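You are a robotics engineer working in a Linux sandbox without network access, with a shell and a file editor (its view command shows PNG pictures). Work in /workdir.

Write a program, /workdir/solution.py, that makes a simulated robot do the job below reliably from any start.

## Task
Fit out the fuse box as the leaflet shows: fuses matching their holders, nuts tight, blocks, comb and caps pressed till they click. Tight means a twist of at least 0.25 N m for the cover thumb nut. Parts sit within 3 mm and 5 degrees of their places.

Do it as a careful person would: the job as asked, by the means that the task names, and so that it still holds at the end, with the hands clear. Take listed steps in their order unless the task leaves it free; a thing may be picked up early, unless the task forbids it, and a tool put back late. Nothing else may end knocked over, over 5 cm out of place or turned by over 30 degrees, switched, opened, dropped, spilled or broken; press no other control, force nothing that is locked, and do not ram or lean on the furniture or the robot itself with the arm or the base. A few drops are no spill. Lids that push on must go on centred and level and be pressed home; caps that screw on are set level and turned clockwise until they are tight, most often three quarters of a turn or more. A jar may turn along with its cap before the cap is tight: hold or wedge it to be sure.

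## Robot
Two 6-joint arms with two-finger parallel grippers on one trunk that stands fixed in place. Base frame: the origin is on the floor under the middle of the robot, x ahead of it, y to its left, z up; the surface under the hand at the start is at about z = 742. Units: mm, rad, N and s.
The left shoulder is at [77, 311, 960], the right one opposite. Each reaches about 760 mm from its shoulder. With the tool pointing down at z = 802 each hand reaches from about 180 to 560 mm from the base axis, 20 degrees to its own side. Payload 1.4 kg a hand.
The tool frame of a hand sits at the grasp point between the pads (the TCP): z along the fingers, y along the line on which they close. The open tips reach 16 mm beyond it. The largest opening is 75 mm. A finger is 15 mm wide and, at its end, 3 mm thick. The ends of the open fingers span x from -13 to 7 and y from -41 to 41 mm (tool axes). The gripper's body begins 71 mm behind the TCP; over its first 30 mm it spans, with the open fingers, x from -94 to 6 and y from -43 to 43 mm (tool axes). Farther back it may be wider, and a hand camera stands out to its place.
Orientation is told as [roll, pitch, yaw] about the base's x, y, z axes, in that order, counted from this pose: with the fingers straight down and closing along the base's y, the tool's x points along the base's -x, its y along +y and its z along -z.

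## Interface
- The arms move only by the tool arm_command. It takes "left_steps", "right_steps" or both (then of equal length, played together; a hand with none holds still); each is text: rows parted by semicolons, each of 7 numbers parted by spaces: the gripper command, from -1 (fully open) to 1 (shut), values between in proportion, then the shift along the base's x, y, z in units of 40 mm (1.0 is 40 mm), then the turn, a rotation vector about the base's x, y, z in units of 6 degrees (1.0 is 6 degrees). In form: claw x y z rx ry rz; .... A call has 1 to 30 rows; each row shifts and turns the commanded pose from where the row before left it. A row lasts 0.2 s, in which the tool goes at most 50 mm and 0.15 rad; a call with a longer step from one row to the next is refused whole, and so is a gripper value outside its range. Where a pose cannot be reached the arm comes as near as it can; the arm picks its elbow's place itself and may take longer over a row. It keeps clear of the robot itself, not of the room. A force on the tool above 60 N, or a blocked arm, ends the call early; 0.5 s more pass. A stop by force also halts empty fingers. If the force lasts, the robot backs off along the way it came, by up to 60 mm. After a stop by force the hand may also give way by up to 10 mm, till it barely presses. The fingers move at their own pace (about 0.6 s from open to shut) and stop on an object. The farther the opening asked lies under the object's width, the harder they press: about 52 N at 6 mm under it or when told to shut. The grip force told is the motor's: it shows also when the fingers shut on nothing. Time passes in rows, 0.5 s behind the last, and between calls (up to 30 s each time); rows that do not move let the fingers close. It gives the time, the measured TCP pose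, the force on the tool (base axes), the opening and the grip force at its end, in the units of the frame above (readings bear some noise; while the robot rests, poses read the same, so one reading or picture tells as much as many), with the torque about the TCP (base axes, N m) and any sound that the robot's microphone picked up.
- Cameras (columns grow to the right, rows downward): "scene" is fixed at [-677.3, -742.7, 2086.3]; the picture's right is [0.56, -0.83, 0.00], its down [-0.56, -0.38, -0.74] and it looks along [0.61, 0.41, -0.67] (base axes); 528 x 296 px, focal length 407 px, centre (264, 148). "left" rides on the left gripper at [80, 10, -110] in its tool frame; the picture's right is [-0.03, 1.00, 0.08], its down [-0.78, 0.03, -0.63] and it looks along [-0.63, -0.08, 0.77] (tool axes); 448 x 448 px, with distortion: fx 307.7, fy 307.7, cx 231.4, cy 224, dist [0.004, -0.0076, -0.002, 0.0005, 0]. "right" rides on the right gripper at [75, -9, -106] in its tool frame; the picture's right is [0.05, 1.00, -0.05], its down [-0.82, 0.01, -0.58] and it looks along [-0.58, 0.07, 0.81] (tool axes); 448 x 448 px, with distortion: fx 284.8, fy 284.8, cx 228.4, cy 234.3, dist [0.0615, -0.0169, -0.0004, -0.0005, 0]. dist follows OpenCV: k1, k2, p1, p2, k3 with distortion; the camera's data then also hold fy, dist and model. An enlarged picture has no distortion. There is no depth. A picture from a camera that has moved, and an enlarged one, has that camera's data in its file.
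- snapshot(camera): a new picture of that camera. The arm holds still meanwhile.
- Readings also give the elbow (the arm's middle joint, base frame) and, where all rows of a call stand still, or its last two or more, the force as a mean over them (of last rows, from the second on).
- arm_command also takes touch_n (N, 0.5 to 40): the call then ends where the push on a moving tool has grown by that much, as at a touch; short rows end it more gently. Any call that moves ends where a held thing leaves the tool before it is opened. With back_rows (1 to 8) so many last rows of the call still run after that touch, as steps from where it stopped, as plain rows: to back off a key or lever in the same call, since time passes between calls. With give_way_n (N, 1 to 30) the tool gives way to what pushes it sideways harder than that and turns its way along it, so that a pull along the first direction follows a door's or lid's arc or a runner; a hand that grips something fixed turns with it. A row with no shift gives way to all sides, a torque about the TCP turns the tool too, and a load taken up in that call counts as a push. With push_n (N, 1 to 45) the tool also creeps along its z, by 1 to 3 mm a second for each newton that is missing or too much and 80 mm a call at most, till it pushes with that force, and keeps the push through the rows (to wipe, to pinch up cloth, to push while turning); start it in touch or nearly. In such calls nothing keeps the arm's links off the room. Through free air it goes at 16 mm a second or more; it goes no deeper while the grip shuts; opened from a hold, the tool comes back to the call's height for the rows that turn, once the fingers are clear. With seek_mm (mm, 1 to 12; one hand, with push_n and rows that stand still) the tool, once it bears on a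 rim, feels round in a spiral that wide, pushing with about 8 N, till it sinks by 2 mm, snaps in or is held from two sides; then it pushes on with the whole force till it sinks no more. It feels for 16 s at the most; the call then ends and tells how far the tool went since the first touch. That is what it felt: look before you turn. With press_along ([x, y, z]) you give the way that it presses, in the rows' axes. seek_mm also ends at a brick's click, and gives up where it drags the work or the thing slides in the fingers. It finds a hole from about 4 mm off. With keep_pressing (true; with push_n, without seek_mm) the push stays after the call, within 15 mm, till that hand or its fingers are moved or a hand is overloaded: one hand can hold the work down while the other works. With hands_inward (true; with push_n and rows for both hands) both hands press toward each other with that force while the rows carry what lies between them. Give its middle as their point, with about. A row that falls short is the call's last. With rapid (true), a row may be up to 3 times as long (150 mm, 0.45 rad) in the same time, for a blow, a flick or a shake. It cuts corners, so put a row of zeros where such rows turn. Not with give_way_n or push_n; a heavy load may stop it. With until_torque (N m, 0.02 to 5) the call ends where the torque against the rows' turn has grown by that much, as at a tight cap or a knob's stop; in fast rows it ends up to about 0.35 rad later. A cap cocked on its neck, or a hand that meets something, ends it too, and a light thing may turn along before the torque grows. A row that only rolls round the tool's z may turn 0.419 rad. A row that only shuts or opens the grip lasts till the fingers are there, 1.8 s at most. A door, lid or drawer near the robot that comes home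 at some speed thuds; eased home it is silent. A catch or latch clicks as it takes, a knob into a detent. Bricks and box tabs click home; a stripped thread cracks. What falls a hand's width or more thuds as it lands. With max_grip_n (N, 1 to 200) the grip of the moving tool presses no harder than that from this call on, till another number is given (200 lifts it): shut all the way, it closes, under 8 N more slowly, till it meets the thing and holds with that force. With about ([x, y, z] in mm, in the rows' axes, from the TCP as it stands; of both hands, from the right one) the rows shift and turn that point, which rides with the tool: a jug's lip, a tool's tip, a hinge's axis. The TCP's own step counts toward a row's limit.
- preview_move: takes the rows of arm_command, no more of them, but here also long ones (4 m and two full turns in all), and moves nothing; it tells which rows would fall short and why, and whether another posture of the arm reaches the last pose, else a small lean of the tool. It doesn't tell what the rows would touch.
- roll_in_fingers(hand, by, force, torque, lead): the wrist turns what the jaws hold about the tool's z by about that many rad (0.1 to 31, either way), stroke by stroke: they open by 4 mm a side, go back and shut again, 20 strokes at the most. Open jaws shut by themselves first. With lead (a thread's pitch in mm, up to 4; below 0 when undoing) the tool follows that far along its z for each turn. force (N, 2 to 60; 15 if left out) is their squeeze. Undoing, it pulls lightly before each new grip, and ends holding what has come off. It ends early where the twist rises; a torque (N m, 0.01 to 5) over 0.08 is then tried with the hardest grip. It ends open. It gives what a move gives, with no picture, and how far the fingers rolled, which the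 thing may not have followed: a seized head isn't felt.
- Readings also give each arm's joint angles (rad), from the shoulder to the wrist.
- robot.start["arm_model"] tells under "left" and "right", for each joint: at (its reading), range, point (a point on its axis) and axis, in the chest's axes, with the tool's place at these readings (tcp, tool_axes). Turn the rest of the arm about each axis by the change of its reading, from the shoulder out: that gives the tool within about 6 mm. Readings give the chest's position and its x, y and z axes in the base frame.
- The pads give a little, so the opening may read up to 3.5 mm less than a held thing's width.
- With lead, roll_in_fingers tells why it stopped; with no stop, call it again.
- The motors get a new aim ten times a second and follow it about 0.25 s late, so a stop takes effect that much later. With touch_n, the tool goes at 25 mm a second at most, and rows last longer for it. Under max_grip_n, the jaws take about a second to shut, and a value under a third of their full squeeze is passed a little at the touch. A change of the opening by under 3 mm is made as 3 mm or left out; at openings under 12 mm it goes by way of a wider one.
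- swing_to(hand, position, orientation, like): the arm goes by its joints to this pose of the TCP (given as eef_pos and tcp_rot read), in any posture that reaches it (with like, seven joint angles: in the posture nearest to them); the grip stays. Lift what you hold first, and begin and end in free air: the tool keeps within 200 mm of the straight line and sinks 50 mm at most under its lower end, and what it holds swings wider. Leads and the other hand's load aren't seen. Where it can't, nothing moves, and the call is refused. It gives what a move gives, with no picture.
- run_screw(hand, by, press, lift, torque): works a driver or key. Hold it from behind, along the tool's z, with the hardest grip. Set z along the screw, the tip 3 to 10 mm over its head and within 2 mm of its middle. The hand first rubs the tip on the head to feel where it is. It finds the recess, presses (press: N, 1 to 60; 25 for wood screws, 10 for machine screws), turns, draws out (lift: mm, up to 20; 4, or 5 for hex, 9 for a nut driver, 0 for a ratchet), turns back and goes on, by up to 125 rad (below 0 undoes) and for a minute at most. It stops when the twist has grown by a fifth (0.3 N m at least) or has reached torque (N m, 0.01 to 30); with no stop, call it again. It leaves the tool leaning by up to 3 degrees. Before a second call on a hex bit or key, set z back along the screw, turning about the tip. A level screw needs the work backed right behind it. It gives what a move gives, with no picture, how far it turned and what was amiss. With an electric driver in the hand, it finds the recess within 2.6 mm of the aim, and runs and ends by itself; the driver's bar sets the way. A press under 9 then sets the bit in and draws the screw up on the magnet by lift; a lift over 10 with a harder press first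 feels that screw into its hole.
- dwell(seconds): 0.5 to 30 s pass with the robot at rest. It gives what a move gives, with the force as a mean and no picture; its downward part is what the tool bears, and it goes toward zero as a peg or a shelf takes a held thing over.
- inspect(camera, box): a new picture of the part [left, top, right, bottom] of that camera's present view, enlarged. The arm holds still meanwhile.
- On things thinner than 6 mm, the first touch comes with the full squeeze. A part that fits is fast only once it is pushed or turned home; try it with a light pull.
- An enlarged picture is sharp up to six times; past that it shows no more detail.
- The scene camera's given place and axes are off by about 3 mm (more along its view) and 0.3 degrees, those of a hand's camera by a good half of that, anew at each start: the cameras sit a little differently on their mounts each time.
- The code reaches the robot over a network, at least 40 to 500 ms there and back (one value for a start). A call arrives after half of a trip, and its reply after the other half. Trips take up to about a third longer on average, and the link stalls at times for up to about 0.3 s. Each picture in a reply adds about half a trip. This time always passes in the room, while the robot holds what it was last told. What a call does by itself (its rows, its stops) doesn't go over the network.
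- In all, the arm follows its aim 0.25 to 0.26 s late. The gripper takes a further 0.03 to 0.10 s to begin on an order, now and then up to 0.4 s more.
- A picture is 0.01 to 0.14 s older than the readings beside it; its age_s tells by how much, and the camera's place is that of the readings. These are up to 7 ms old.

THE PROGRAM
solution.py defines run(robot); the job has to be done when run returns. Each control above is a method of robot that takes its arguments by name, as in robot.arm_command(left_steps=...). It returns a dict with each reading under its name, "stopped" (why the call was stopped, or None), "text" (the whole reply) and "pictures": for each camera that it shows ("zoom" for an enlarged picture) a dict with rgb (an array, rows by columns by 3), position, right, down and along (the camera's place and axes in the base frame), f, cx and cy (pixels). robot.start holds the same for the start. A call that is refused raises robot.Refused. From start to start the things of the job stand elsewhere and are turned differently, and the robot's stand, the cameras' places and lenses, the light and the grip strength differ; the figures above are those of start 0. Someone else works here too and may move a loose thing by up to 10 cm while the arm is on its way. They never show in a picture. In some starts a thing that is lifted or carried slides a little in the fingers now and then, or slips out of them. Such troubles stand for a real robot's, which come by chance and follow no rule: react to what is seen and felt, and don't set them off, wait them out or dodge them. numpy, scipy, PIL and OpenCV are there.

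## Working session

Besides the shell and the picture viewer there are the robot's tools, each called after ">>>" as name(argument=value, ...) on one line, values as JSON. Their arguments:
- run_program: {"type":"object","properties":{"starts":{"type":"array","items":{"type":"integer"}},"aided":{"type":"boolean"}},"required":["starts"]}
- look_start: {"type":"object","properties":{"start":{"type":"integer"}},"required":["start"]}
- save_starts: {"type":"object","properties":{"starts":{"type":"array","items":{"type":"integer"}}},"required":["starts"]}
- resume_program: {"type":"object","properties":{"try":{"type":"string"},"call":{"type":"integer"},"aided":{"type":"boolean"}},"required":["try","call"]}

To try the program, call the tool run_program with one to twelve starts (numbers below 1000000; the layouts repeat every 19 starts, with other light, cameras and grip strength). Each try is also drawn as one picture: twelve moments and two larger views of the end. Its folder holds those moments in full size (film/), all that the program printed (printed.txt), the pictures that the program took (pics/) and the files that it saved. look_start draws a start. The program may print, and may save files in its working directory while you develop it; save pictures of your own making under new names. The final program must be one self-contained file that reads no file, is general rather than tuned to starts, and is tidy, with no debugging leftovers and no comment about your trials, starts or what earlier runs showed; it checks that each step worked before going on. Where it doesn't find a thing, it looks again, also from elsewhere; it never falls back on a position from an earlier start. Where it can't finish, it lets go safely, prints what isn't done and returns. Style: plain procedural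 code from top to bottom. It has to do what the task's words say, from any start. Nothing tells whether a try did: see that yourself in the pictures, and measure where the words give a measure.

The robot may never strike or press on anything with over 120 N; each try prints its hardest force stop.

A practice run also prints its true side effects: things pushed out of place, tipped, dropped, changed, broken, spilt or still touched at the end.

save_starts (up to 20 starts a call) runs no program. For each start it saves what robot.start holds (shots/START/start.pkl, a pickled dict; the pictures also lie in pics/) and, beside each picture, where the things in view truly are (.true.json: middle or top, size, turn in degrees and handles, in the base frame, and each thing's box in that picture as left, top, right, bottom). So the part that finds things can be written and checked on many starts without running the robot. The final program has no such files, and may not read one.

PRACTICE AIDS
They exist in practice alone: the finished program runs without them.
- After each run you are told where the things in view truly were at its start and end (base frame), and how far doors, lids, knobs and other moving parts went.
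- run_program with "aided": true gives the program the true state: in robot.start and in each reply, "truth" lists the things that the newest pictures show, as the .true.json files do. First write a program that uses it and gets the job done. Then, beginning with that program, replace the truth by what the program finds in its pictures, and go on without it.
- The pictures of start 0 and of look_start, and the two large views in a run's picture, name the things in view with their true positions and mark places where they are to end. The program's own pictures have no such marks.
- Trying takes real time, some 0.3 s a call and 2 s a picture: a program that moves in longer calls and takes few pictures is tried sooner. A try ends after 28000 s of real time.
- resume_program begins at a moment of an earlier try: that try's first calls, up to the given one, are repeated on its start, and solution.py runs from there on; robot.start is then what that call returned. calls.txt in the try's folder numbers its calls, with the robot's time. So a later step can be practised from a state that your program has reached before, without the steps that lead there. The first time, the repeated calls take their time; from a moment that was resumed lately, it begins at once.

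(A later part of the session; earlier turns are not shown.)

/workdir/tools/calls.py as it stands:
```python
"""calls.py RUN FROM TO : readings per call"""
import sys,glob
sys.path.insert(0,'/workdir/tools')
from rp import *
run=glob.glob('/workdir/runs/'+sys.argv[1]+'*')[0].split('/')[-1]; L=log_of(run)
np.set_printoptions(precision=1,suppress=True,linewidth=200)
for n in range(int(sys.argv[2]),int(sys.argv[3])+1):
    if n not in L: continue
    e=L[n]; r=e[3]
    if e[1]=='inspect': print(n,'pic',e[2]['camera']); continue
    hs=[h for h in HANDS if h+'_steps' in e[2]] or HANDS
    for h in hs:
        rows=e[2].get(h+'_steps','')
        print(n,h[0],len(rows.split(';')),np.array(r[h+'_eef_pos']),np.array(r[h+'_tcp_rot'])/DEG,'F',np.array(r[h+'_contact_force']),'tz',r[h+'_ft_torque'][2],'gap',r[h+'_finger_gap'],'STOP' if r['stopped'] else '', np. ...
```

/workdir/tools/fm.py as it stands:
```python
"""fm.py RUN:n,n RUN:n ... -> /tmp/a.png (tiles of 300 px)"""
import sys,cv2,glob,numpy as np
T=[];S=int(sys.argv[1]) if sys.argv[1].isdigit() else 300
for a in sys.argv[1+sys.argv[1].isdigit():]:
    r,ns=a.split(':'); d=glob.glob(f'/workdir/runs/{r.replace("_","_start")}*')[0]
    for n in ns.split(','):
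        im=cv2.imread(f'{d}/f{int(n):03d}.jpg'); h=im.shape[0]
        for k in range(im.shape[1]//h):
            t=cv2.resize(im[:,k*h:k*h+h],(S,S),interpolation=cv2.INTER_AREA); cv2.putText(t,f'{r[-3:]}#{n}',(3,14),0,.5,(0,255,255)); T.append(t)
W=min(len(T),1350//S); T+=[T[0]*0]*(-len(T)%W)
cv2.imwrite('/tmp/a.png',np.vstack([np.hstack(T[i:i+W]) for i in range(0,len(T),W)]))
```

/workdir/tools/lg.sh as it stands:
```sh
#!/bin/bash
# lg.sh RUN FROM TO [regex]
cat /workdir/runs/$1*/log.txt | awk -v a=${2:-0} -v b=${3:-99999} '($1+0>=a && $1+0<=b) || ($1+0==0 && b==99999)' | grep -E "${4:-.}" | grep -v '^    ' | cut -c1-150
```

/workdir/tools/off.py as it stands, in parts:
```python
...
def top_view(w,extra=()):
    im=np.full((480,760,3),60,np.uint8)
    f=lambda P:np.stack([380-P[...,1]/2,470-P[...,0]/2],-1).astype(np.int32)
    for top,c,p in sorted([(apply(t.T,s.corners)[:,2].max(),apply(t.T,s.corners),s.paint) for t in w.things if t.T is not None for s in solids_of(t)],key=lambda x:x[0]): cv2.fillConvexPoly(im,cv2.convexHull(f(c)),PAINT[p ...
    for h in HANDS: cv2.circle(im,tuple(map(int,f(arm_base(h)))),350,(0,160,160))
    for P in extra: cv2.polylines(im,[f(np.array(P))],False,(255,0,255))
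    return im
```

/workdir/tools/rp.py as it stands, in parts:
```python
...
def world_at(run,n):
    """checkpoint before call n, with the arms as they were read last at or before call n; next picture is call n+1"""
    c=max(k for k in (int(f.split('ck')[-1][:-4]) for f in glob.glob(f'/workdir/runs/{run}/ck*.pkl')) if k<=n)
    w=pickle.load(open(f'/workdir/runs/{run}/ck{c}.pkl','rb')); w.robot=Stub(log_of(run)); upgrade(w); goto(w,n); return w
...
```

View /tmp/a.png

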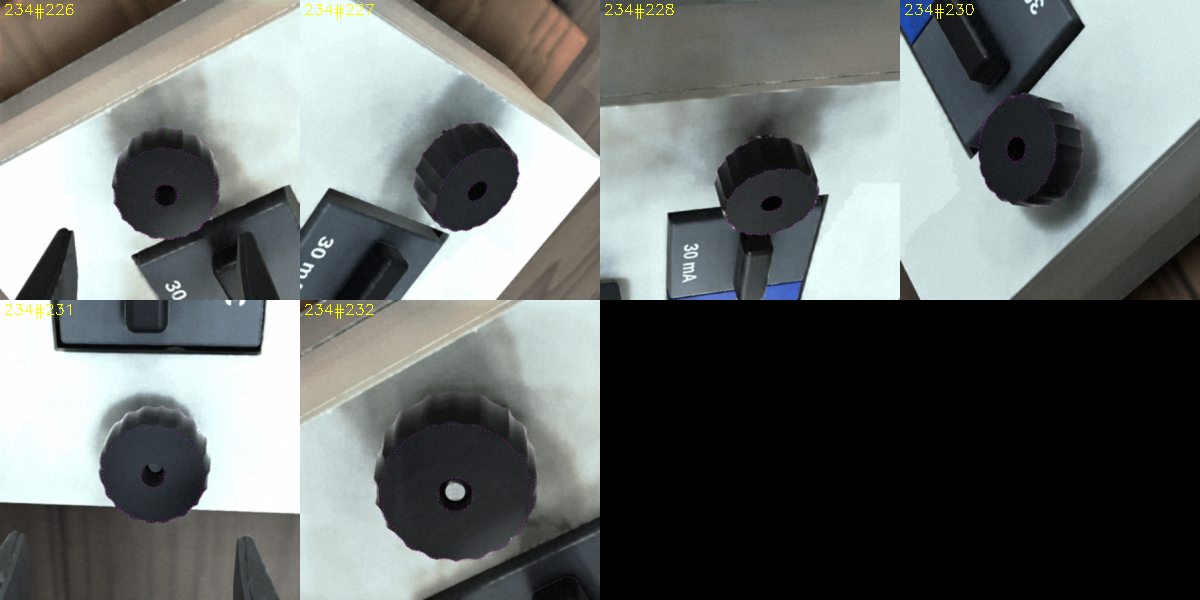

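```bash
cd /workdir && python3 tools/calls.py 043_start234 1377 1383; tools/lg.sh 043_start234 1382 1400 | head -3; tools/lg.sh 043_start228 195 460 'LEG|SEAT|DONE|MISS|TROU|SLIDE|DRAG|dragged|closed|again|found|>>|hand' | cut -c1-130 | head -90
```

```text
1377 l 2 [432.4 140.1 827.8] [  -2.9   -2.5 -136.3] F [-0.5  0.2 -0.6] tz 0.02 gap 36.0  
1378 l 30 [433.5 135.8 833.4] [ 3.4  1.  80.1] F [ 5.  -1.5 -0.8] tz -0.02 gap 36.0  
1379 l 2 [434.7 138.1 832.1] [ 3.7  0.  95.2] F [ 4.7 -0.3  0. ] tz -0.04 gap 36.0  
1380 l 2 [433.8 138.2 832. ] [ 3.6 -0.2 95.2] F [ 1.2 -0.5 -0.9] tz -0.01 gap 23.8  
1381 l 13 [449.7 144.3 831.1] [ 1.3 -0.4 28.7] F [ 0.5 -0.8  0.6] tz 0.0 gap 0.0 STOP 
1382 l 1 [449.7 144.4 831.1] [ 1.3 -0.4 28.7] F [-0.7  0.2  0.4] tz 0.0 gap 0.0  
1382 r 1 [ 177.8 -594.3 1083.3] [  0.4 -24.8 -69.1] F [ 0.5 -0.7 -0.3] tz 0.01 gap 75.0  
1383 l 22 [433.4 143.  866.8] [  -1.5   -0.8 -114.9] F [-1.3  0.  -0.5] tz 0.0 gap 59.8  
1382 nut LEG left .14 seat .00 24.5 [446 118] 
1385 nut examine .48 [446 118 819] [-1.4 -4.5 -1.0] .29 free #232
1391 nut examine .38 [510 166 744] [0.2 -11.0 0.2] .05 free #233
195 cap LEG right .06 table .00 19.4 [336 -146] 
205 cap closed 18.5 19.4 [-0.1 0.1 0.1 -0.6 -0.6 -0.8] 
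207 cap in hand .95 [-0.6 -0.8 0.1 -0.9 -0.4 0.1] #19
210 cap in hand .90 [-0.1 0.3 -0.1 -0.0 -0.0 -0.2] #20
217 yhold LEG left 2.1 table 5.0 45.3 [396 21.7] 
230 yhold closed 45.0 45.3 [-0.1 -0.0 -0.1 -0.3 -0.2 1.8] 
232 yhold in hand .89 [-0.3 0.3 -0.5 -0.0 0.1 -0.8] #23
233  >> stopped in row 6 (left hand): the held thing left the tool; the commanded pose is now the measured one 
234  TROUBLE stopped in row 6 (left hand): the held thing left the tool; the commanded pose is now the measured one @ make_room de
241 box found .75 [-0.1 1.3 -0.5 -0.6] #24
271 cap LEG right .07 table .00 19.4 [417 -171] 
282 cap closed 18.5 19.4 [-0.1 0.1 -0.1 -0.8 0.3 0.8] 
284 cap in hand .96 [-0.6 -0.7 0.0 0.4 -0.4 0.5] #34
289 cap in hand .95 [-0.1 0.2 -0.2 0.0 -0.1 -0.1] #35
297 gfuse LEG left .08 table .00 10.3 [431 99] 
309 gfuse closed 9.5 10.3 [-0.1 -0.0 0.1 1.0 -0.3 0.2] 
311 gfuse in hand .69 [-0.7 0.6 -0.0 -0.6 -0.1 0.9] #38
314 gfuse in hand .77 [0.1 0.4 -0.0 -0.6 -0.1 0.9] #39
322 box SLIDE -94.6 None 
322  TROUBLE the box could not be slid to its place @ make_room slide_box 
329 box found .76 [0.0 -0.1 -0.2 -0.3] #41
329 yhold LEG left 5.2 table 8.7 37 [441 -6.5] 
344 yhold closed .00 37 [-0.1 0.3 -0.2 1.1 0.0 -0.2] 
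344  TROUBLE the fingers closed to 0.0 mm, not on the yellow holder @ make_room deliver pick_up close_on 
355 box found .76 [0.0 0.0 0.1 -0.3] #43
355 yhold LEG right 5.2 table 8.0 37 [443 -7.1] 
358 yhold LEG right 2.7 table .00 30.7 [440 -6.8] 
367 yhold closed 34.5 30.7 [0.3 -0.0 -0.0 -0.0 -0.4 -1.5] 
367  TROUBLE the fingers closed to 34.5 mm, not on the yellow holder @ make_room deliver pick_up close_on 
378 box found .76 [0.1 -0.4 -0.1 -0.1] #46
378 yhold LEG right 2.9 table 20.0 30.7 [442 -8.3] 
388 yhold LEG right 2.7 table .00 30.7 [436 -9.4] 
401 yhold closed 34.2 30.7 [0.0 0.0 -0.0 0.4 -0.7 0.6] 
401  TROUBLE the fingers closed to 34.2 mm, not on the yellow holder @ make_room deliver pick_up close_on 
412 box found .76 [-0.1 0.5 -0.1 -0.3] #50
412 yhold LEG right 2.9 table 20.0 30.7 [440 -8.6] 
417 yhold LEG right 5.3 table 13.7 36 [444 -16.6] 
428 yhold LEG right 2.9 table 20.0 30.7 [434 -10.3] 
432 yhold LEG right 5.3 table 13.1 36 [445 -17.0] 
448 yhold closed 4.0 36 [-1.8 -0.9 0.3 -8.4 9.0 -3.8] 
448  TROUBLE the fingers closed to 4.0 mm, not on the yellow holder @ do_job persist make_room deliver pick_up close_on 
```

```bash
cd /workdir && tools/lg.sh 043_start228 241 450 'exam' | cut -c1-130 | grep yhold; python3 tools/fm.py 300 043_228:41,42,44,45,47,48,52,53
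```

```text
249 yhold examine .13 [432 -10.7 772] [5.4 3.7 -1.0] .00 flat #25
251 yhold examine .61 [444 -13.9 755] [-4.6 2.8 2.6] .50 free #26
254 yhold examine .08 [426 16.5 791] [1.4 2.9 -0.5] .00 flat #27
257 yhold examine .16 [432 -10.7 772] [8.7 3.6 -0.6] .00 flat #28
259 yhold examine .61 [444 -13.9 755] [-4.4 2.6 1.6] .50 free #29
262 yhold examine .07 [426 16.5 791] [1.6 3.4 -0.5] .00 flat #30
269 yhold examine .54 [445 -15.7 755] [-7.5 4.2 0.1] .21 free #31
271 yhold examine .68 [440 -6.3 755] [1.1 -0.2 14.6] .52 free #32
335 yhold examine .87 [441 -6.5 770] [2.0 -0.6 0.9] .81 free #42
358 yhold examine .62 [443 -7.1 771] [-3.4 0.4 -11.7] .42 flat #44
360 yhold examine .56 [440 -6.8 755] [1.8 -1.5 3.1] .18 flat #45
382 yhold examine .67 [442 -8.3 755] [4.6 -8.0 17.2] .35 free #47
388 yhold examine .59 [438 -5.5 755] [-2.7 -3.9 -0.8] .03 flat #48
393 yhold examine .55 [436 -9.4 755] [4.6 0.8 4.0] .11 flat #49
417 yhold examine .68 [440 -8.6 755] [4.1 -8.0 15.7] .34 free #51
422 yhold examine .64 [444 -16.6 771] [-0.1 1.5 4.8] .51 free #52
428 yhold examine .59 [437 -5.8 755] [-2.5 -4.5 1.3] .09 flat #53
432 yhold examine .73 [434 -10.3 755] [11.1 -6.7 16.3] .37 free #54
437 yhold examine .61 [445 -17.0 772] [-1.9 2.4 1.1] .50 free #55
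```

View /tmp/a.png

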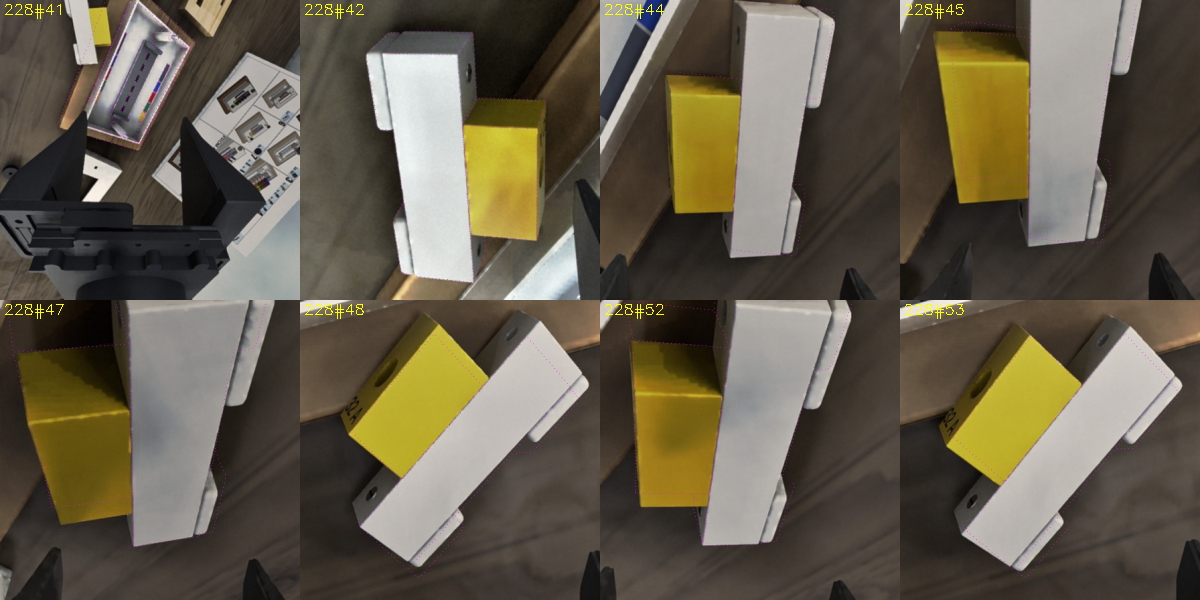

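```bash
cd /workdir && cat src/h_survey.py
```

```text
# ---------------------------------------------------------------------------
# Looking the table over
# ---------------------------------------------------------------------------
# Where each hand looks, on its own side, and with how much roll (degrees)
SURVEY_SPOTS = ((270, 630, -30), (500, 630, -60), (720, 600, -30), (740, 390, 0), (740, 190, -20), (740, 0, 40),
                (580, -20, 90), (580, 200, 30), (580, 420, -20), (420, 500, -40), (420, 300, 10), (420, 100, 50),
                (270, 0, -30), (270, 220, 0), (270, 440, 30))
# From which sides each hand looks at the box to learn its errors: direction, distance, roll (degrees) and elbow (rad)
BOX_TOUR = (((-1, 0.2, 0.5), 260, 0, None), ((-0.4, 1, 0.7), 220, -70, None), ((-0.2, 0.6, 1), 220, -40, 0.5),
            ((-0.2, 0, 1), 220, 40, 0.65), ((-0.4, 0, 1), 220, 80, None), ((-0.6, 0.3, 1), 220, 0, None))
# The heights on which a dropped part may land: the table, the board or the rack, the rail or the cover, the fitted cover
LEVELS = (0, 21, RAIL_Z, RIM_Z + COVER_Z)


def shoulder_side(arm, spot):
    """The direction from which an arm sees a spot with ease."""
    return unit(arm_base(arm.hand) - np.multiply(spot, (1, 1, 0)))


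def nearest_arm(world, spot):
    return world.arms[int(spot[1] < 0)]


def overview(world, arm, spot, direction, roll):
    look_from(world, arm, [spot], direction, 360, roll=roll)
    return [picture(world, arm, box) for box in ((0, 0, 448, 448), (0, 0, 256, 256), (192, 0, 448, 256))]


def with_tints(views):
    for view in views:
        view.tints = tint_map(view)
    return views


def balance_white(arm, views):
    pixels = np.concatenate([v.image[::4, ::4].reshape(-1, 3) for v in views if v.arm is arm])
    pixels = pixels[pixels.max(1) < 245]
    pixels = pixels[pixels.min(1) >= np.percentile(pixels.min(1), 92)]
    arm.gains = 1 / np.median(pixels / pixels.mean(1, keepdims=True), 0).astype(np.float32)


def read_label(world, thing, views):
    """A block looks the same from both ends but for its print. Turn its pose round if that shows at the wrong end."""
    patch = thing.size * np.array(list(itertools.product(range(-6, 7), range(-19, -9), [NOSE_Z])))
    for view in views:
        eye, ends = view.camera[:3, 3], [apply(T, patch) for T in (thing.T, thing.T @ HALF_TURN)]
        hiding = bodies_of(world) + [(solids, view.camera @ T) for solids, T in view.riders]
        shown = np.all([in_sight(eye, points, hiding).reshape(13, -1) for points in ends], (0, 2))
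        at = project(view, apply(inverse(view.camera), ends)).astype(np.float32)
        if shown.sum() > 4 and 0 < at.min() < at.max() < len(view.image) and unit(eye - ends[0][0]) @ thing.T[:3, 2] > 0.2:
            lines = cv2.remap(view.image, at[..., 0], at[..., 1], cv2.INTER_LINEAR).reshape(2, 13, -1, 3)[:, shown]
            printed, plain = np.median(length(lines.std(2)), 1) + 1
            log(thing, 'label', printed, plain, shown.mean())
            if max(printed, plain) > 3 * min(printed, plain):
                thing.T, thing.ends_known = thing.T if printed > plain else thing.T @ HALF_TURN, True


def read_ends(thing, views):
    """Only its pins tell the comb's ends apart, and only its handle the cover's. Turn the pose round if they fit better so."""
    telling, rest = ([s for s in solids_of(thing) if (s.paint in ("copper", "grey")) == tells] for tells in (True, False))
    as_found, turned_round = (fit_edges(views, telling, T, [(rest, T)], [0.1] * 6, (1,)).support for T in (thing.T, thing.T @ HALF_TURN))
    log(thing, 'ends', as_found, turned_round)
    if turned_round > as_found:
        thing.T = thing.T @ HALF_TURN
    thing.ends_known = abs(turned_round - as_found) > 0.2


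def read_face(world, thing, views):
    """Caps and nuts are both black and round. See which of them fits best, and on which of its faces."""
    place, options = shift((*centre_of(thing)[:2], world.table_z)), [(thing.kind, thing.T)]
    for kind in ("cap", "nut"):
        for rest in resting_poses(kind, shape(kind, None, thing.size)):
            options += [(kind, T) for T in place @ spin(EZ, np.arange(0, 360, 360 if abs(rest[2, 2]) > 0.5 else 30) * DEG) @ rest]
    fits = [fit_edges(views, shape(kind, None, thing.size), T, bodies_of(world, thing), (0.2, 0.2, 15, 5, 5, 1), (6, 3, 1.5, 1))
            for kind, T in options]
    best = np.argmax([fit.support + fit.all_round + 0.1 * (fit.T[2, 2] > 0.5) + 0.1 * (fit is fits[0]) for fit in fits])
    if best:
        log(thing, 'rather', options[best][0], fits[best].T[2, 2], fits[best].support, fits[best].all_round, fits[0].all_round)
        thing.T = laid_flat(world, thing, fits[best].T) if options[best][0] == thing.kind else None


def read_strips(box, views):
    """The coloured strips on the box's floor tell which way round it stands and where each holder goes."""
    points = box.size * np.array([[(a + t * (b - a), y, FLOOR_Z) for t in (0.2, 0.5, 0.8) for y in (-51, 51)]
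                                  for a, b in zip(SLOT_EDGES[1:], SLOT_EDGES[2:])])
    readings = []
    for T in (box.T, box.T @ HALF_TURN):
        tints = np.concatenate([tints_at(view, apply(inverse(view.camera) @ T, points)) for view in views], 1)
        readings += [(sum((row == TINTS.index(colour)).sum() for row, colour in zip(tints, order)), order, T)
                     for order in itertools.permutations(COLOURS)]
    _, box.colour, box.T = max(readings, key=lambda reading: reading[0])
    log(box, box.colour, sorted(int(r[0]) for r in readings)[-3:])


def examine(world, arm, thing, T):
    """Have a close look at a place where the thing may lie, flat or else propped up, and note it down if it does."""
    look, solids, others = [close_up(world, arm, corners_at(thing, T))], solids_of(thing), bodies_of(world, thing)
    flat, least = on_table(world, thing, T), {"fuse": 0.38, "comb": 0.48, "nut": 0.5}.get(thing.kind, 0.55)
    if flat:
        fit = fit_widely(look, solids, laid_flat(world, thing, T), others, (0.2, 0.2, 5, 5, 5, 1), (6, 3, 1.5, 1))
    if not flat or 0.25 < fit.support < least:
        fit, flat, least = fit_widely(look, solids, T, others, (4, 4, 3, 3, 3, 2), (6, 3, 1.5, 1)), False, 0.55 + 0.12 * flat
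    log(thing, 'examine', fit.support, centre_of(thing, T), centre_of(thing, fit.T) - centre_of(thing, T), fit.all_round, 'flat' if flat else 'free', draw=(look, solids, fit.T))
    thing.T = laid_flat(world, thing, fit.T) if flat else fit.T
    if fit.support < least or thing.kind in ("cap", "nut") and fit.all_round < 0.18:
        thing.T = None
    elif thing.kind in ("cap", "nut") and fit.support < 0.85 and flat:
        read_face(world, thing, look)
    elif thing.kind in BLOCKS and not thing.ends_known:
        read_label(world, thing, look)
    elif thing.kind in ("comb", "cover") and not thing.ends_known:
        read_ends(thing, look)
    return look


def confirm(world, thing, T):
    centre = centre_of(thing, T)
    arm = nearest_arm(world, centre)
    direction = shoulder_side(arm, centre) + 0.9 * T[:3, 2] * (thing.kind in BLOCKS) + EZ * (thing.kind == "comb")
    look_from(world, arm, apply(T, corners_of(solids_of(thing))), direction, 260, thing)
    return examine(world, arm, thing, T)


def find_in(world, views, thorough, level=0):
    """Find the missing things in these views, the larger ones first. Returns the close looks that it took."""
    looks = []
    for (kind, _), alike in itertools.groupby([t for t in world.things if t.T is None], lambda t: (t.kind, t.colour)):
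        missing, tries = list(alike), 3
        missing[0].ends_known = False
        for guess in candidates(world, views, missing[0], kind in ROUND and not thorough, level):
            centre = centre_of(missing[0], guess.T)
            if kind == "rack":
                missing[0].T = guess.T
                log(missing[0], guess.colour, guess.support, centre)
            elif all(length(centre - centre_of(t)) > 15 for t in world.things if t.T is not None):
                with suppress(Trouble):
                    looks.append(confirm(world, missing[0], guess.T))
                tries -= missing[0].T is None
            missing = [t for t in missing if t.T is None]
            if not missing or not tries:
                break
    return looks


def search(world, near):
    """Look for the missing things: first round the given place, then all over the table."""
    places = [(x, y * side) for x, y, _ in SURVEY_SPOTS for side in (-1, 1)]
    ring = [near[:2] + step for step in np.array([(0, 0), (0, 110), (0, -110), (0, 0), (-110, 0), (110, 0)])]
    views = []
    for k, place in enumerate(ring + sorted(places, key=lambda p: length(p - near[:2]))):
        if all(t.T is not None for t in world.things):
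            return
        spot = np.append(np.clip(place, (270, -650), (760, 650)), world.table_z)
        views = views[-3:] + with_tints(overview(world, nearest_arm(world, spot), spot, EZ, (-1) ** k))
        find_in(world, views, False)
        for level in LEVELS[:1 if world.unexplored or k < 2 else None]:
            find_in(world, views, True, level * world.size)
    if any(t.T is None for t in world.things):
        raise Trouble("not found: " + ", ".join(name_of(t) for t in world.things if t.T is None))


def recalibrate(world, looks):
    things = [t for t in world.things if t.T is not None and t.kind not in ("leaflet", "rack")]
    for _ in range(2):
        calibrate(world, [s for thing in things for s in further_sightings(world, looks, thing)])
        update_cameras(looks)
        log(None, 'calibrated', 1000 * world.size, world.table_z)


def survey(world, steepness):
    """Find everything on the table, and learn on the way how the arms' readings err."""
    box, looks = world.box, []
    for thing in world.things:
        thing.T, world.unexplored = None, UNEXPLORED
    for arm, (x, y, roll) in itertools.product(world.arms, SURVEY_SPOTS):
        spot = (x, y * SIDE[arm.hand], world.table_z)
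        looks.append(overview(world, arm, spot, shoulder_side(arm, spot) + steepness * EZ, roll * SIDE[arm.hand] * DEG))
    views = list(itertools.chain(*looks))
    for arm in world.arms:
        balance_white(arm, views)
    with_tints(views)
    large = [t for t in world.things if t.kind in BLOCKS + ("box", "cover")]
    sightings = [s for thing in large for s in first_sightings(world, looks, thing)]
    if box.T is None:
        raise Trouble("not found: box")
    calibrate(world, sightings)
    update_cameras(looks)
    box.T = fit_along_rail(views[::3], box, box.T, bodies_of(world, box), (0.01, 0.01, 2, 5, 5, 0.01)).T
    recalibrate(world, looks)
    for thing in large[1:]:
        thing.T = None
    world.leaflet.T = leaflet_search([without(view, bodies_of(world)) for view in views[::3]], world.table_z)
    looks += find_in(world, views, False)
    search(world, np.array([680, 0]))
    world.unexplored = []
    read_strips(box, views)
    corners = corners_of(solids_of(box)[1:])
    for arm, ((x, y, z), distance, roll, elbow) in itertools.product(world.arms[::-1], BOX_TOUR):
        look_from(world, arm, apply(box.T, corners), (x, y * SIDE[arm.hand], z), distance, box,
                  roll=roll * SIDE[arm.hand] * DEG, elbow=elbow)
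        looks.append([close_up(world, arm, apply(box.T, corners[side * corners[:, 0] > 0])) for side in (-1, 1)])
    recalibrate(world, looks)
```

```bash
cd /workdir && tools/lg.sh 043_start244 185 245 'LEG|TROU|SLIDE|DRAG|dragged|closed|again|found|>>|hand|exam|rather' | cut -c1-130 | head -30; echo; tools/lg.sh 043_start256 300 385 'LEG|TROU|SLIDE|DRAG|dragged|closed|again|found|>>|hand|exam|rather' | grep 'comb\|drag\|TROU' | cut -c1-130 | head -40; echo;  tools/lg.sh 043_start233 320 400 'LEG|TROU|SLIDE|DRAG|dragged|closed|again|found|>>|hand|exam|rather' | cut -c1-130 | head -20; tools/lg.sh 043_start233 1245 1275 'LEG|TROU|SLIDE|DRAG|dragged|closed|again|found|>>|hand|exam|rather' | cut -c1-130 | head -20
```

```text
197 box SLIDE 69.8 ('left', array([ 0.49,  0.11, -0.87])) 
205  dragged [0.7 0.0 1.7] [-0.1 -0.0 -0.3] [1.2 -0.3 -0.3] 
206  dragged [-0.4 -2.5 1.6] [-2.3 -0.0 -0.7] [9.5 -4.2 -0.9] 
207  dragged [-2.7 -2.0 0.2] [-4.2 -0.2 -0.7] [-3.4 4.4 0.0] 
208  dragged [-4.1 -2.3 0.5] [-6.4 -0.4 -0.8] [8.5 0.3 0.2] 
209  dragged [-7.1 -2.6 0.9] [-8.2 -0.7 -1.0] [9.3 0.6 0.6] 
210  dragged [-10.8 -3.0 1.9] [-9.8 -1.0 -1.4] [11.9 0.1 2.8] 
211  dragged [-17.3 -3.7 1.8] [-10.9 -1.3 -1.7] [11.1 1.3 3.1] 
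212  dragged [-25.3 -4.8 3.0] [-11.6 -1.7 -2.3] [8.0 2.6 5.1] 
213  dragged [-39 -9.3 4.5] [-11.2 -1.5 -3.2] [13.8 -0.5 4.9] 
214  dragged [-45 -11.1 5.3] [-12.3 -1.7 -4.0] [13.1 1.3 7.8] 
215  dragged [-52 -13.1 5.5] [-13.3 -1.7 -4.0] [12.7 4.1 7.2] 
216  dragged [-64 -15.2 6.0] [-13.3 -1.7 -4.0] [13.9 1.9 7.8] 
217  dragged [-69 -16.3 6.5] [-14.0 -1.8 -4.0] [14.6 1.3 9.2] 
218  dragged [-73 -17.0 6.5] [-13.7 -1.8 -4.0] [12.3 2.9 8.6] 
222 box found .72 [-0.8 41 -21.5 0.2] #19
222 box SLIDE 20.9 ('left', array([ 0.25,  0.06, -0.97])) 
229  dragged [0.2 0.2 1.7] [-0.0 -0.0 -0.3] [-3.0 1.0 0.1] 
230  dragged [-0.8 -1.4 0.4] [-2.2 -0.3 -0.4] [7.7 -2.3 0.0] 
231  dragged [-3.3 -1.5 0.0] [-4.1 -0.5 -0.4] [9.5 -1.5 -0.5] 
232  dragged [-4.8 -1.6 -0.8] [-6.2 -0.9 -0.3] [-2.0 3.5 -1.1] 
233  dragged [-7.9 -1.7 1.0] [-7.9 -1.2 -0.5] [10.1 0.2 1.2] 
234  dragged [-12.7 -2.3 2.7] [-9.3 -1.6 -1.0] [11.3 1.3 2.1] 
235  dragged [-20.5 -3.4 4.7] [-10.0 -2.0 -2.0] [13.3 2.0 2.6] 
236  dragged [-22.1 -4.4 4.9] [-10.5 -2.2 -2.9] [13.6 0.4 2.9] 
240 box found .72 [1.0 0.1 -6.9 -0.1] #20
240 cap LEG left inf table 62.0 24 [399 -1.2] 
240  TROUBLE no hand reaches the cap @ make_room deliver free_up draw_nearer 

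300  dragged [-70 -34 -7.6] [3.6 0.8 -2.0] [3.3 1.6 -1.7] 
301  dragged [-80 -41 -6.3] [3.5 1.0 -2.0] [3.0 1.8 -0.5] 
302  dragged [-86 -42 -5.1] [3.6 0.9 -2.0] [2.9 1.0 -2.2] 
360 comb LEG left inf table 56.4 27 [776 289] 
360 comb DRAG [20.0 60 0.0] left [0.8 -0.0 -0.6] [-9.7 -29.2 -0.6] 
366  dragged [-2.4 -0.6 -4.0] [0.5 0.1 -2.0] [-2.2 0.5 1.2] 
367  dragged [-2.0 2.0 -4.0] [1.6 1.7 -2.0] [-9.8 -0.5 5.6] 
368  dragged [0.3 18.1 -3.5] [2.3 0.6 -2.0] [-2.9 -0.8 1.6] 
369  dragged [7.2 31 -3.9] [2.8 0.1 -2.0] [-8.9 1.7 2.5] 
370  dragged [13.2 36 -3.0] [2.9 1.1 -2.0] [-2.9 0.2 1.9] 
371  dragged [15.0 52 -5.3] [3.0 0.2 -2.0] [-10.6 0.1 3.5] 
372  dragged [21.2 60 -4.2] [3.0 0.7 -2.0] [-10.6 -0.2 3.1] 
373  dragged [21.6 67 -4.3] [3.0 0.5 -2.0] [-10.0 -0.7 2.8] 
381 comb examine .71 [814 334 744] [-1.1 -1.3 -0.8] .52 flat #43
381 comb LEG left inf table 56.4 27 [812 332] 
381  TROUBLE no hand reaches the comb @ make_room deliver free_up draw_nearer 

320  dragged [0.2 -1.6 0.1] [-0.0 0.3 -0.0] [4.5 -1.7 -1.0] 
321  dragged [-3.4 -0.0 -2.8] [-1.7 0.4 0.5] [4.8 -2.0 1.0] 
322  dragged [-5.0 -0.4 -2.8] [-3.8 0.5 1.1] [1.7 2.2 -0.5] 
323  dragged [-7.7 -0.9 -1.5] [-5.7 0.7 1.4] [9.7 -2.6 -0.5] 
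324  dragged [-16.3 -0.3 0.2] [-6.3 0.8 1.4] [7.8 -0.9 2.2] 
325  dragged [-19.8 0.1 1.2] [-6.3 0.9 1.1] [8.9 -0.3 3.2] 
329 box found .70 [0.6 -0.6 1.9 0.2] #36
329 bfuse LEG left 8.3 table 62.0 21 [733 16.2] 
332 bfuse examine .73 [732 16.2 760] [0.5 1.2 -1.1] .62 flat #37
341 bfuse again .74 .62 [-0.5 0.2 0.4] #38
345 bfuse closed .00 21 [0.1 0.6 -0.1 4.1 -1.6 0.8] 
345  TROUBLE the fingers closed to 0.0 mm, not on the blue fuse @ make_room deliver pick_up close_on 
356 box found .71 [-0.2 1.7 -1.0 0.2] #39
356 comb LEG left inf table 56.4 25 [783 378] 
356 comb DRAG [-140 180 0.0] left [0.9 -0.1 -0.5] [14.5 -18.6 6.9] 
363  dragged [-1.5 -0.6 -2.3] [0.3 0.1 -2.0] [7.6 0.7 -0.4] 
364  dragged [-6.2 5.3 -2.4] [0.0 1.0 -2.0] [7.6 0.2 -0.8] 
365  dragged [-11.8 19.3 -2.3] [-0.1 0.3 -2.0] [5.9 0.9 0.2] 
366  dragged [-20.0 26.2 -2.4] [-0.3 0.5 -2.0] [4.5 -0.7 2.0] 
367  dragged [-26.4 35 -2.0] [-0.6 0.5 -2.0] [9.3 1.0 -1.4] 
1250 bfuse LEG left inf seat 179.9 9.8 [732 17.6] 
1250 bfuse DRAG [-80 20.0 0.0] left [0.8 -0.4 -0.5] [18.4 -4.6 15.5] 
1258  dragged [-9.2 3.0 -21.6] [1.8 -0.6 -2.0] [3.7 -1.1 -0.8] 
1259  dragged [-27.8 11.3 -20.8] [3.2 -1.8 -2.0] [6.3 -2.8 -1.0] 
1260  dragged [-46 9.9 -9.3] [4.3 -1.8 -2.0] [2.8 -1.6 -0.8] 
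1261  dragged [-59 14.9 -2.0] [4.7 -1.9 -2.0] [6.8 -2.9 -2.3] 
1262  dragged [-71 18.8 0.4] [4.8 -2.1 -2.0] [3.9 -2.6 -2.7] 
1263  dragged [-83 19.8 2.1] [4.8 -1.9 -2.0] [1.9 -0.4 0.0] 
1271 bfuse examine .14 [744 12.2 760] [-2.2 0.8 -0.1] .03 flat #138
1273 bfuse examine .50 [749 7.4 746] [-1.2 -4.3 -0.2] .07 flat #139
1273 bfuse LEG left inf table 62.0 13 [748 3.1] 
1273  TROUBLE no hand reaches the blue fuse @ fit_part deliver free_up draw_nearer 
```

```bash
cd /workdir && cat tools/off.py | head -40; tools/lg.sh 043_start256 0 360 'LEG|TROU|SLIDE|DRAG|closed|again|>>|comb' | cut -c1-130; tools/lg.sh 043_start256 285 302 'dragged';  cat src/g_room.py
```

```text
from sv import *
def old_world(s):
    w=pickle.load(open(f'/workdir/v/L{s}.pkl','rb'))
    for a in w.arms: a.bias=0.
    for t in w.things: t.seat=None
    return upgrade(w)
def top_view(w,extra=()):
    im=np.full((480,760,3),60,np.uint8)
    f=lambda P:np.stack([380-P[...,1]/2,470-P[...,0]/2],-1).astype(np.int32)
    for top,c,p in sorted([(apply(t.T,s.corners)[:,2].max(),apply(t.T,s.corners),s.paint) for t in w.things if t.T is not None for s in solids_of(t)],key=lambda x:x[0]): cv2.fillConvexPoly(im,cv2.convexHull(f(c)),PAINT[p][::-1])
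    for h in HANDS: cv2.circle(im,tuple(map(int,f(arm_base(h)))),350,(0,160,160))
    for P in extra: cv2.polylines(im,[f(np.array(P))],False,(255,0,255))
    return im
139 comb examine .63 [776 291 744] [0.4 4.9 -0.3] .47 flat #7
139 comb ends .57 .18 
198 isol LEG left 2.1 table .00 46.2 [374 157] 
204 isol closed 46.0 46.2 [-0.1 0.2 -0.0 0.9 0.7 -0.1] 
218 rhold LEG right 2.1 table 5.0 46.2 [404 -11.1] 
228 rhold closed 46.0 46.2 [0.2 0.2 0.1 -0.2 -0.7 0.8] 
244 cap LEG right .08 table .00 19.7 [417 -102] 
251 cap closed 19.1 19.7 [-0.2 0.1 0.1 -0.5 -0.7 -0.0] 
263 box SLIDE -133.1 ('left', array([ 0.34,  0.  , -0.94])) 
289 nut LEG left inf table 58.7 29 [741 -78] 
289 nut DRAG [-80 -40 0.0] right [0.8 0.4 -0.5] [17.1 8.5 11.2] 
310 nut LEG left inf table 58.7 29 [695 -71] 
310 cove LEG right .18 table .00 15.6 [597 -259] 
315 cove LEG right .15 table 5.0 15.6 [581 -269] 
322 cove closed 16.1 15.6 [-0.0 -0.0 0.0 0.1 -0.2 0.9] 
334 nut LEG right 3.6 table 50.0 25.8 [695 -71] 
344 nut again .68 .65 [0.2 3.2 -0.1] #39
349 nut closed 24.4 25.8 [0.1 -0.5 0.1 1.7 0.0 0.9] 
360 comb LEG left inf table 56.4 27 [776 289] 
360 comb DRAG [20.0 60 0.0] left [0.8 -0.0 -0.6] [-9.7 -29.2 -0.6] 
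285  dragged [-139 -0.6 10.9] [-11.5 1.1 -4.0] [9.8 -0.9 10.6] 
295  dragged [-5.9 0.3 -12.0] [1.2 -0.1 -2.0] [3.6 0.4 -0.6] 
296  dragged [-17.6 -8.8 -10.2] [1.6 0.2 -2.0] [9.4 4.7 -2.7] 
297  dragged [-32 -15.2 -10.7] [2.3 0.4 -2.0] [8.3 4.1 -1.9] 
298  dragged [-45 -21.8 -9.9] [2.8 0.5 -2.0] [4.3 1.5 -1.4] 
299  dragged [-58 -29.6 -9.8] [3.3 0.9 -2.0] [6.3 3.3 -3.5] 
300  dragged [-70 -34 -7.6] [3.6 0.8 -2.0] [3.3 1.6 -1.7] 
301  dragged [-80 -41 -6.3] [3.5 1.0 -2.0] [3.0 1.8 -0.5] 
302  dragged [-86 -42 -5.1] [3.6 0.9 -2.0] [2.9 1.0 -2.2] 


# ---------------------------------------------------------------------------
# Room to move: height maps of all that stands about, against balls that cover a hand and its arm
# ---------------------------------------------------------------------------
MAP_CORNER, MAP_SIZE = np.array([-200, -1000]), np.array([1300, 2000])
TIGHT, EASY, HAND_BALL, ARM_BALL = 1, 4, 11, 45
ROBOT_BODY = [cuboid((-150, 166), 650, (0, 922), "black"), rod(0, 0, 90, (0, 2000), "black"),
              rod(60, 300, 60, (0, 1010), "black"), rod(60, -300, 60, (0, 1010), "black")]
UNEXPLORED = [cuboid((150, 1100), 900, (0, 860), "black"), cuboid((700, 1100), 900, (0, 1050), "black")]
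TUCKED, FOLDED = np.array([[0.0, 1.4, 1.3], [-0.7, 2.0, 1.4]])


def height_maps(floor, bodies):
    """For each size of ball: the least height of its centre, in tenths of a mm, over each square mm."""
    slabs = []
    for solids, T in bodies:
        for s in solids:
            corners = apply(T, s.corners)
            low, high = corners[:, 2].min(), corners[:, 2].max()
            if s.paint == "paper":
                foot, ridge = corners[corners[:, 2] < low + 50], corners[corners[:, 2] > high - 50]
                slabs += [(low + (t + 0.02) * (high - low), (foot[:, None] * (1 - t) + ridge * t).reshape(-1, 3))
                          for t in np.arange(0, 1, 0.02)]
            else:
                slabs.append((high, corners))
    maps = {radius: np.full(MAP_SIZE[::-1], 10 * (floor + (TIGHT if radius == EASY else radius)), np.int16)
            for radius in (TIGHT, EASY, HAND_BALL, ARM_BALL)}
    for top, corners in sorted(slabs, key=lambda slab: slab[0]):
        outline = cv2.convexHull((16 * (corners[:, :2] - MAP_CORNER)).astype(np.int32))
        for radius, heights in maps.items():
            level = int(10 * (top + (TIGHT if radius == EASY else radius)))
            cv2.fillConvexPoly(heights, outline, level, shift=4)
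            cv2.polylines(heights, [outline], True, level, max(2 * radius - 2, 1), shift=4)
    return maps


def surroundings(world, but=None, also=()):
    return height_maps(world.table_z, [*bodies_of(world, but), *also, (ROBOT_BODY + world.unexplored, np.eye(4))])


def headroom(heights, centres):
    at = (centres[..., :2] - MAP_CORNER + 0.5).astype(int).clip(0, MAP_SIZE - 1)
    return (centres[..., 2] - 0.1 * heights[at[..., 1], at[..., 0]]).min(-1)


def spaced(low, high, step):
    return np.linspace(low, high, math.ceil(length(np.atleast_1d(np.subtract(high, low))) / step) + 1)


def finger_back(z):
    """How far a finger reaches along the tool's -x at this level; it tapers to its end."""
    return np.interp(z, (-55, -25, 0, 16), (-92, -50, -25, -5))


@functools.lru_cache(None)
def gripper_balls(opening):
    """Points on the ends of the fingers, and the centres of larger balls for the rest of the gripper."""
    def fingers(levels, inset, step):
        return [(x, side * (opening / 2 + y), z) for z in levels for side in (-1, 1)
                for x in spaced(finger_back(z) + inset, 6.5 - inset, step)
                for y in (inset, np.interp(z, (-45, -15, 16), (23, 8.5, 3)) - inset)]

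    body = list(itertools.product(spaced(-88, 0, 18), spaced(-37, 37, 19), (-77, -97)))
    return np.array(fingers((16, 12, 7, 1, -6, -14), 0, 7)), np.array(fingers((-25, -39, -53, -66), 6, 17) + body)


def hand_balls(arm, opening):
    tips, body = gripper_balls(round(opening))
    camera = apply(arm.mount, list(itertools.product((-8, 8), (-8, 8), (-18, -2))))
    return tips, np.concatenate([body, camera, spaced(camera.mean(0), (0, 0, -125), 15)])


def arm_balls(arm, q):
    T, points, axes = arm_chain(arm.hand, q)
    elbow, hinge, wrist = np.moveaxis(points[..., 2:5, :], -2, 0)
    return np.stack([*np.linspace(elbow, hinge, 7), (hinge + wrist) / 2, wrist, wrist + 72 * axes[..., 4, :],
                     apply(T, (-44, 0, -130))], -2)


def arm_cloud(arm):
    """An arm as a searchable cloud of balls of the hand's size."""
    shell = (ARM_BALL - HAND_BALL) * unit(list(itertools.product((-1, 0, 1), repeat=3)))
    hand = apply(tool_pose(arm), np.concatenate(hand_balls(arm, arm.gap)))
    shoulder, elbow = arm_chain(arm.hand, arm.q)[1][1:3]
    balls = np.concatenate([spaced(shoulder, elbow, 30), arm_balls(arm, arm.q)])
    return cKDTree(np.concatenate([hand, elbow + 2.3 * shell, (balls[:, None] + shell).reshape(-1, 3)]))


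def outline_points(thing, step=10):
    return np.concatenate([spaced(edge[0], edge[1], step) for s in solids_of(thing) for edge in s.edges[:40]])


def load_of(arm):
    return apply(inverse(arm.grasp), outline_points(arm.held)) if arm.held else None


def clearance(arm, q, opening, maps, tip_ball=TIGHT, cloud=None, load=None):
    """How far (mm) the arm keeps clear of everything at each joint setting. A load is points in the tool's frame."""
    T = true_tool(arm.hand, arm.errors, q)
    tips, body = hand_balls(arm, opening)
    tips = tips if load is None else np.concatenate([tips, load])
    room = np.full(q.shape[:-1], 100.0)
    for centres, radius in ((apply(T, tips), tip_ball), (apply(T, body), HAND_BALL), (arm_balls(arm, q), ARM_BALL)):
        room = np.minimum(room, headroom(maps[radius], centres))
        if cloud:
            room = np.minimum(room, cloud.query(centres, distance_upper_bound=radius + 45)[0].min(-1) - radius - HAND_BALL)
    return room


def way_to(arm, goal, maps, cloud, detours=0):
    """The stops of a short and clear way to a joint setting, with the arm drawn up and in as far as needed; or None."""
    load, chance = load_of(arm), np.random.default_rng(0)

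    def drawn_in(q, share, stray):
        q = np.concatenate([q[:1], FOLDED if share > 1 else q[1:4] + share * (TUCKED - q[1:4]), q[4:]])
        return np.clip(q + chance.normal(0, stray, 6), JOINT_LOW + 0.02, JOINT_HIGH - 0.02)

    def narrowest(stops):
        path = np.concatenate([spaced(a, b, 0.03) for a, b in zip([arm.q] + stops, stops)])
        room = clearance(arm, path, max(arm.gap, arm.opening), maps, HAND_BALL, cloud, load)
        return (room - np.linspace(min(room[0] - 3, 20), min(room[-1] - 3, 20), len(room))).min()

    best = (-12, None)
    for stray, shares in itertools.product([0] + [0.3] * detours, sorted(itertools.product((0, 0.2, 0.5, 1, 2), repeat=2), key=sum)):
        if best[0] < (-4 if stray else 0):
            stops = [drawn_in(q, share, stray) for q, share in zip((arm.q, goal), shares) if share or stray] + [goal]
            best = max(best, (narrowest(stops), stops), key=lambda way: way[0])
    return best[1]


def travel(world, arm, goal):
    stops = way_to(arm, goal, surroundings(world, arm.held), arm_cloud(other_arm(world, arm)), 10)
    if stops is None:
        raise Trouble(f"the {arm.hand} arm has no clear way")
    arm.bias = 0.0
    play(world, arm, stops, 0.7 if arm.held else 1.0, 2)


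def park(world, arm):
    goal = np.array([1.2 * SIDE[arm.hand], *TUCKED, 0, 0])
    if length(arm.q - goal) > 0.1:
        travel(world, arm, goal)


def strain(room):
    """A cost that grows as the joints come near their limits."""
    return np.where(room > 0.02, 0.03 / np.maximum(room, 0.02), np.inf)


def in_sight(eye, points, bodies):
    """Which of these points the bodies leave in sight of an eye."""
    depth = cast(points - eye, [(solids, shift(-eye) @ T) for solids, T in bodies])[0]
    return depth > 1 - 2 / length(points - eye)


def viewpoint(world, arm, points, dislike, distance, but=None, roll=None, elbow=None):
    """Joints at which the hand's camera sees these points beyond its fingers, from about this distance.

    Dislike gives a cost for each direction from the points to the camera."""
    other, centre = other_arm(world, arm), points.mean(0)
    grid = np.array([(around, down, twist, distance * factor) for down in np.arange(0, 81, 10) * DEG
                     for around in np.linspace(0, 2 * math.pi, int(1 + 24 * math.sin(down)), endpoint=False)
                     for twist in np.arange(0, 360, 24) * DEG for factor in (1, 1.25, 1.6)])
    cameras = shift(centre) @ spin(EZ, grid[:, 0]) @ spin(EY, math.pi + grid[:, 1]) @ spin(EZ, grid[:, 2])
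    cameras = cameras @ shift(-grid[:, 3:] * EZ) @ spin(EX, -0.32)
    q, room = joints_for(arm, cameras @ inverse(arm.mount))
    eyes = cameras[:, :3, 3]
    cost = dislike(unit(eyes - centre)) + grid[:, 3] / distance + strain(room - 0.05)
    cost += 0.05 * length(q - arm.q) if roll is None else 0.6 * np.abs(q[:, 5] - roll)
    cost += 0 if elbow is None else 8 * np.abs(q[:, 2] - elbow)
    maps, cloud, bodies = surroundings(world), arm_cloud(other), bodies_of(world, but) + [hand_body(other)]
    least, best = np.inf, None
    for batch in np.array_split(np.argsort(cost), 40):
        if cost[batch[0]] < least:
            for k in batch[clearance(arm, q[batch], FULL_OPENING, maps, HAND_BALL, cloud) > 25]:
                total = cost[k] + (cost[k] < least and 3 * (1 - in_sight(eyes[k], points, bodies).mean()))
                if total < least and way_to(arm, q[k], maps, cloud):
                    least, best = total, q[k]
    if best is None:
        raise Trouble(f"the {arm.hand} camera has no place to look from")
    return best


def look_from(world, arm, points, direction, distance, but=None, **posture):
    """With the other arm out of the way, bring the camera to look at these points from about this direction."""
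    park(world, other_arm(world, arm))
    arm.opening = FULL_OPENING
    travel(world, arm, viewpoint(world, arm, np.array(points), lambda d: 2 * length(d - unit(direction)), distance, but, **posture))
```

```bash
cd /workdir && cat > /tmp/s.py <<'EOF'
import sys,glob
sys.path.insert(0,'/workdir/tools')
from rp import *
from off import top_view
ims=[]
for r,n in (('244',197),('244',240),('256',360),('233',329)):
    run=glob.glob(f'/workdir/runs/043_start{r}*')[0].split('/')[-1]
    w=world_at(run,n); im=top_view(w)[:400,100:660].copy(); cv2.putText(im,f'{r}@{n}',(5,15),0,.5,(0,255,255)); ims.append(im); print(r,w.box.T[:3,3],w.box.T[:3,1],w.size)
cv2.imwrite('/tmp/a.png',np.vstack([np.hstack(ims[:2]),np.hstack(ims[2:])]))
EOF
python3 /tmp/s.py
```

```text
244 [517.97  68.33 736.63] [-0.97 -0.23  0.  ] 0.9617
244 [447.89  94.33 736.63] [-0.97 -0.23  0.  ] 0.9617
256 [461.95  23.72 738.77] [1.   0.03 0.  ] 1.0491
233 [451.97  28.11 740.96] [ 1. -0.  0.] 0.9817
```

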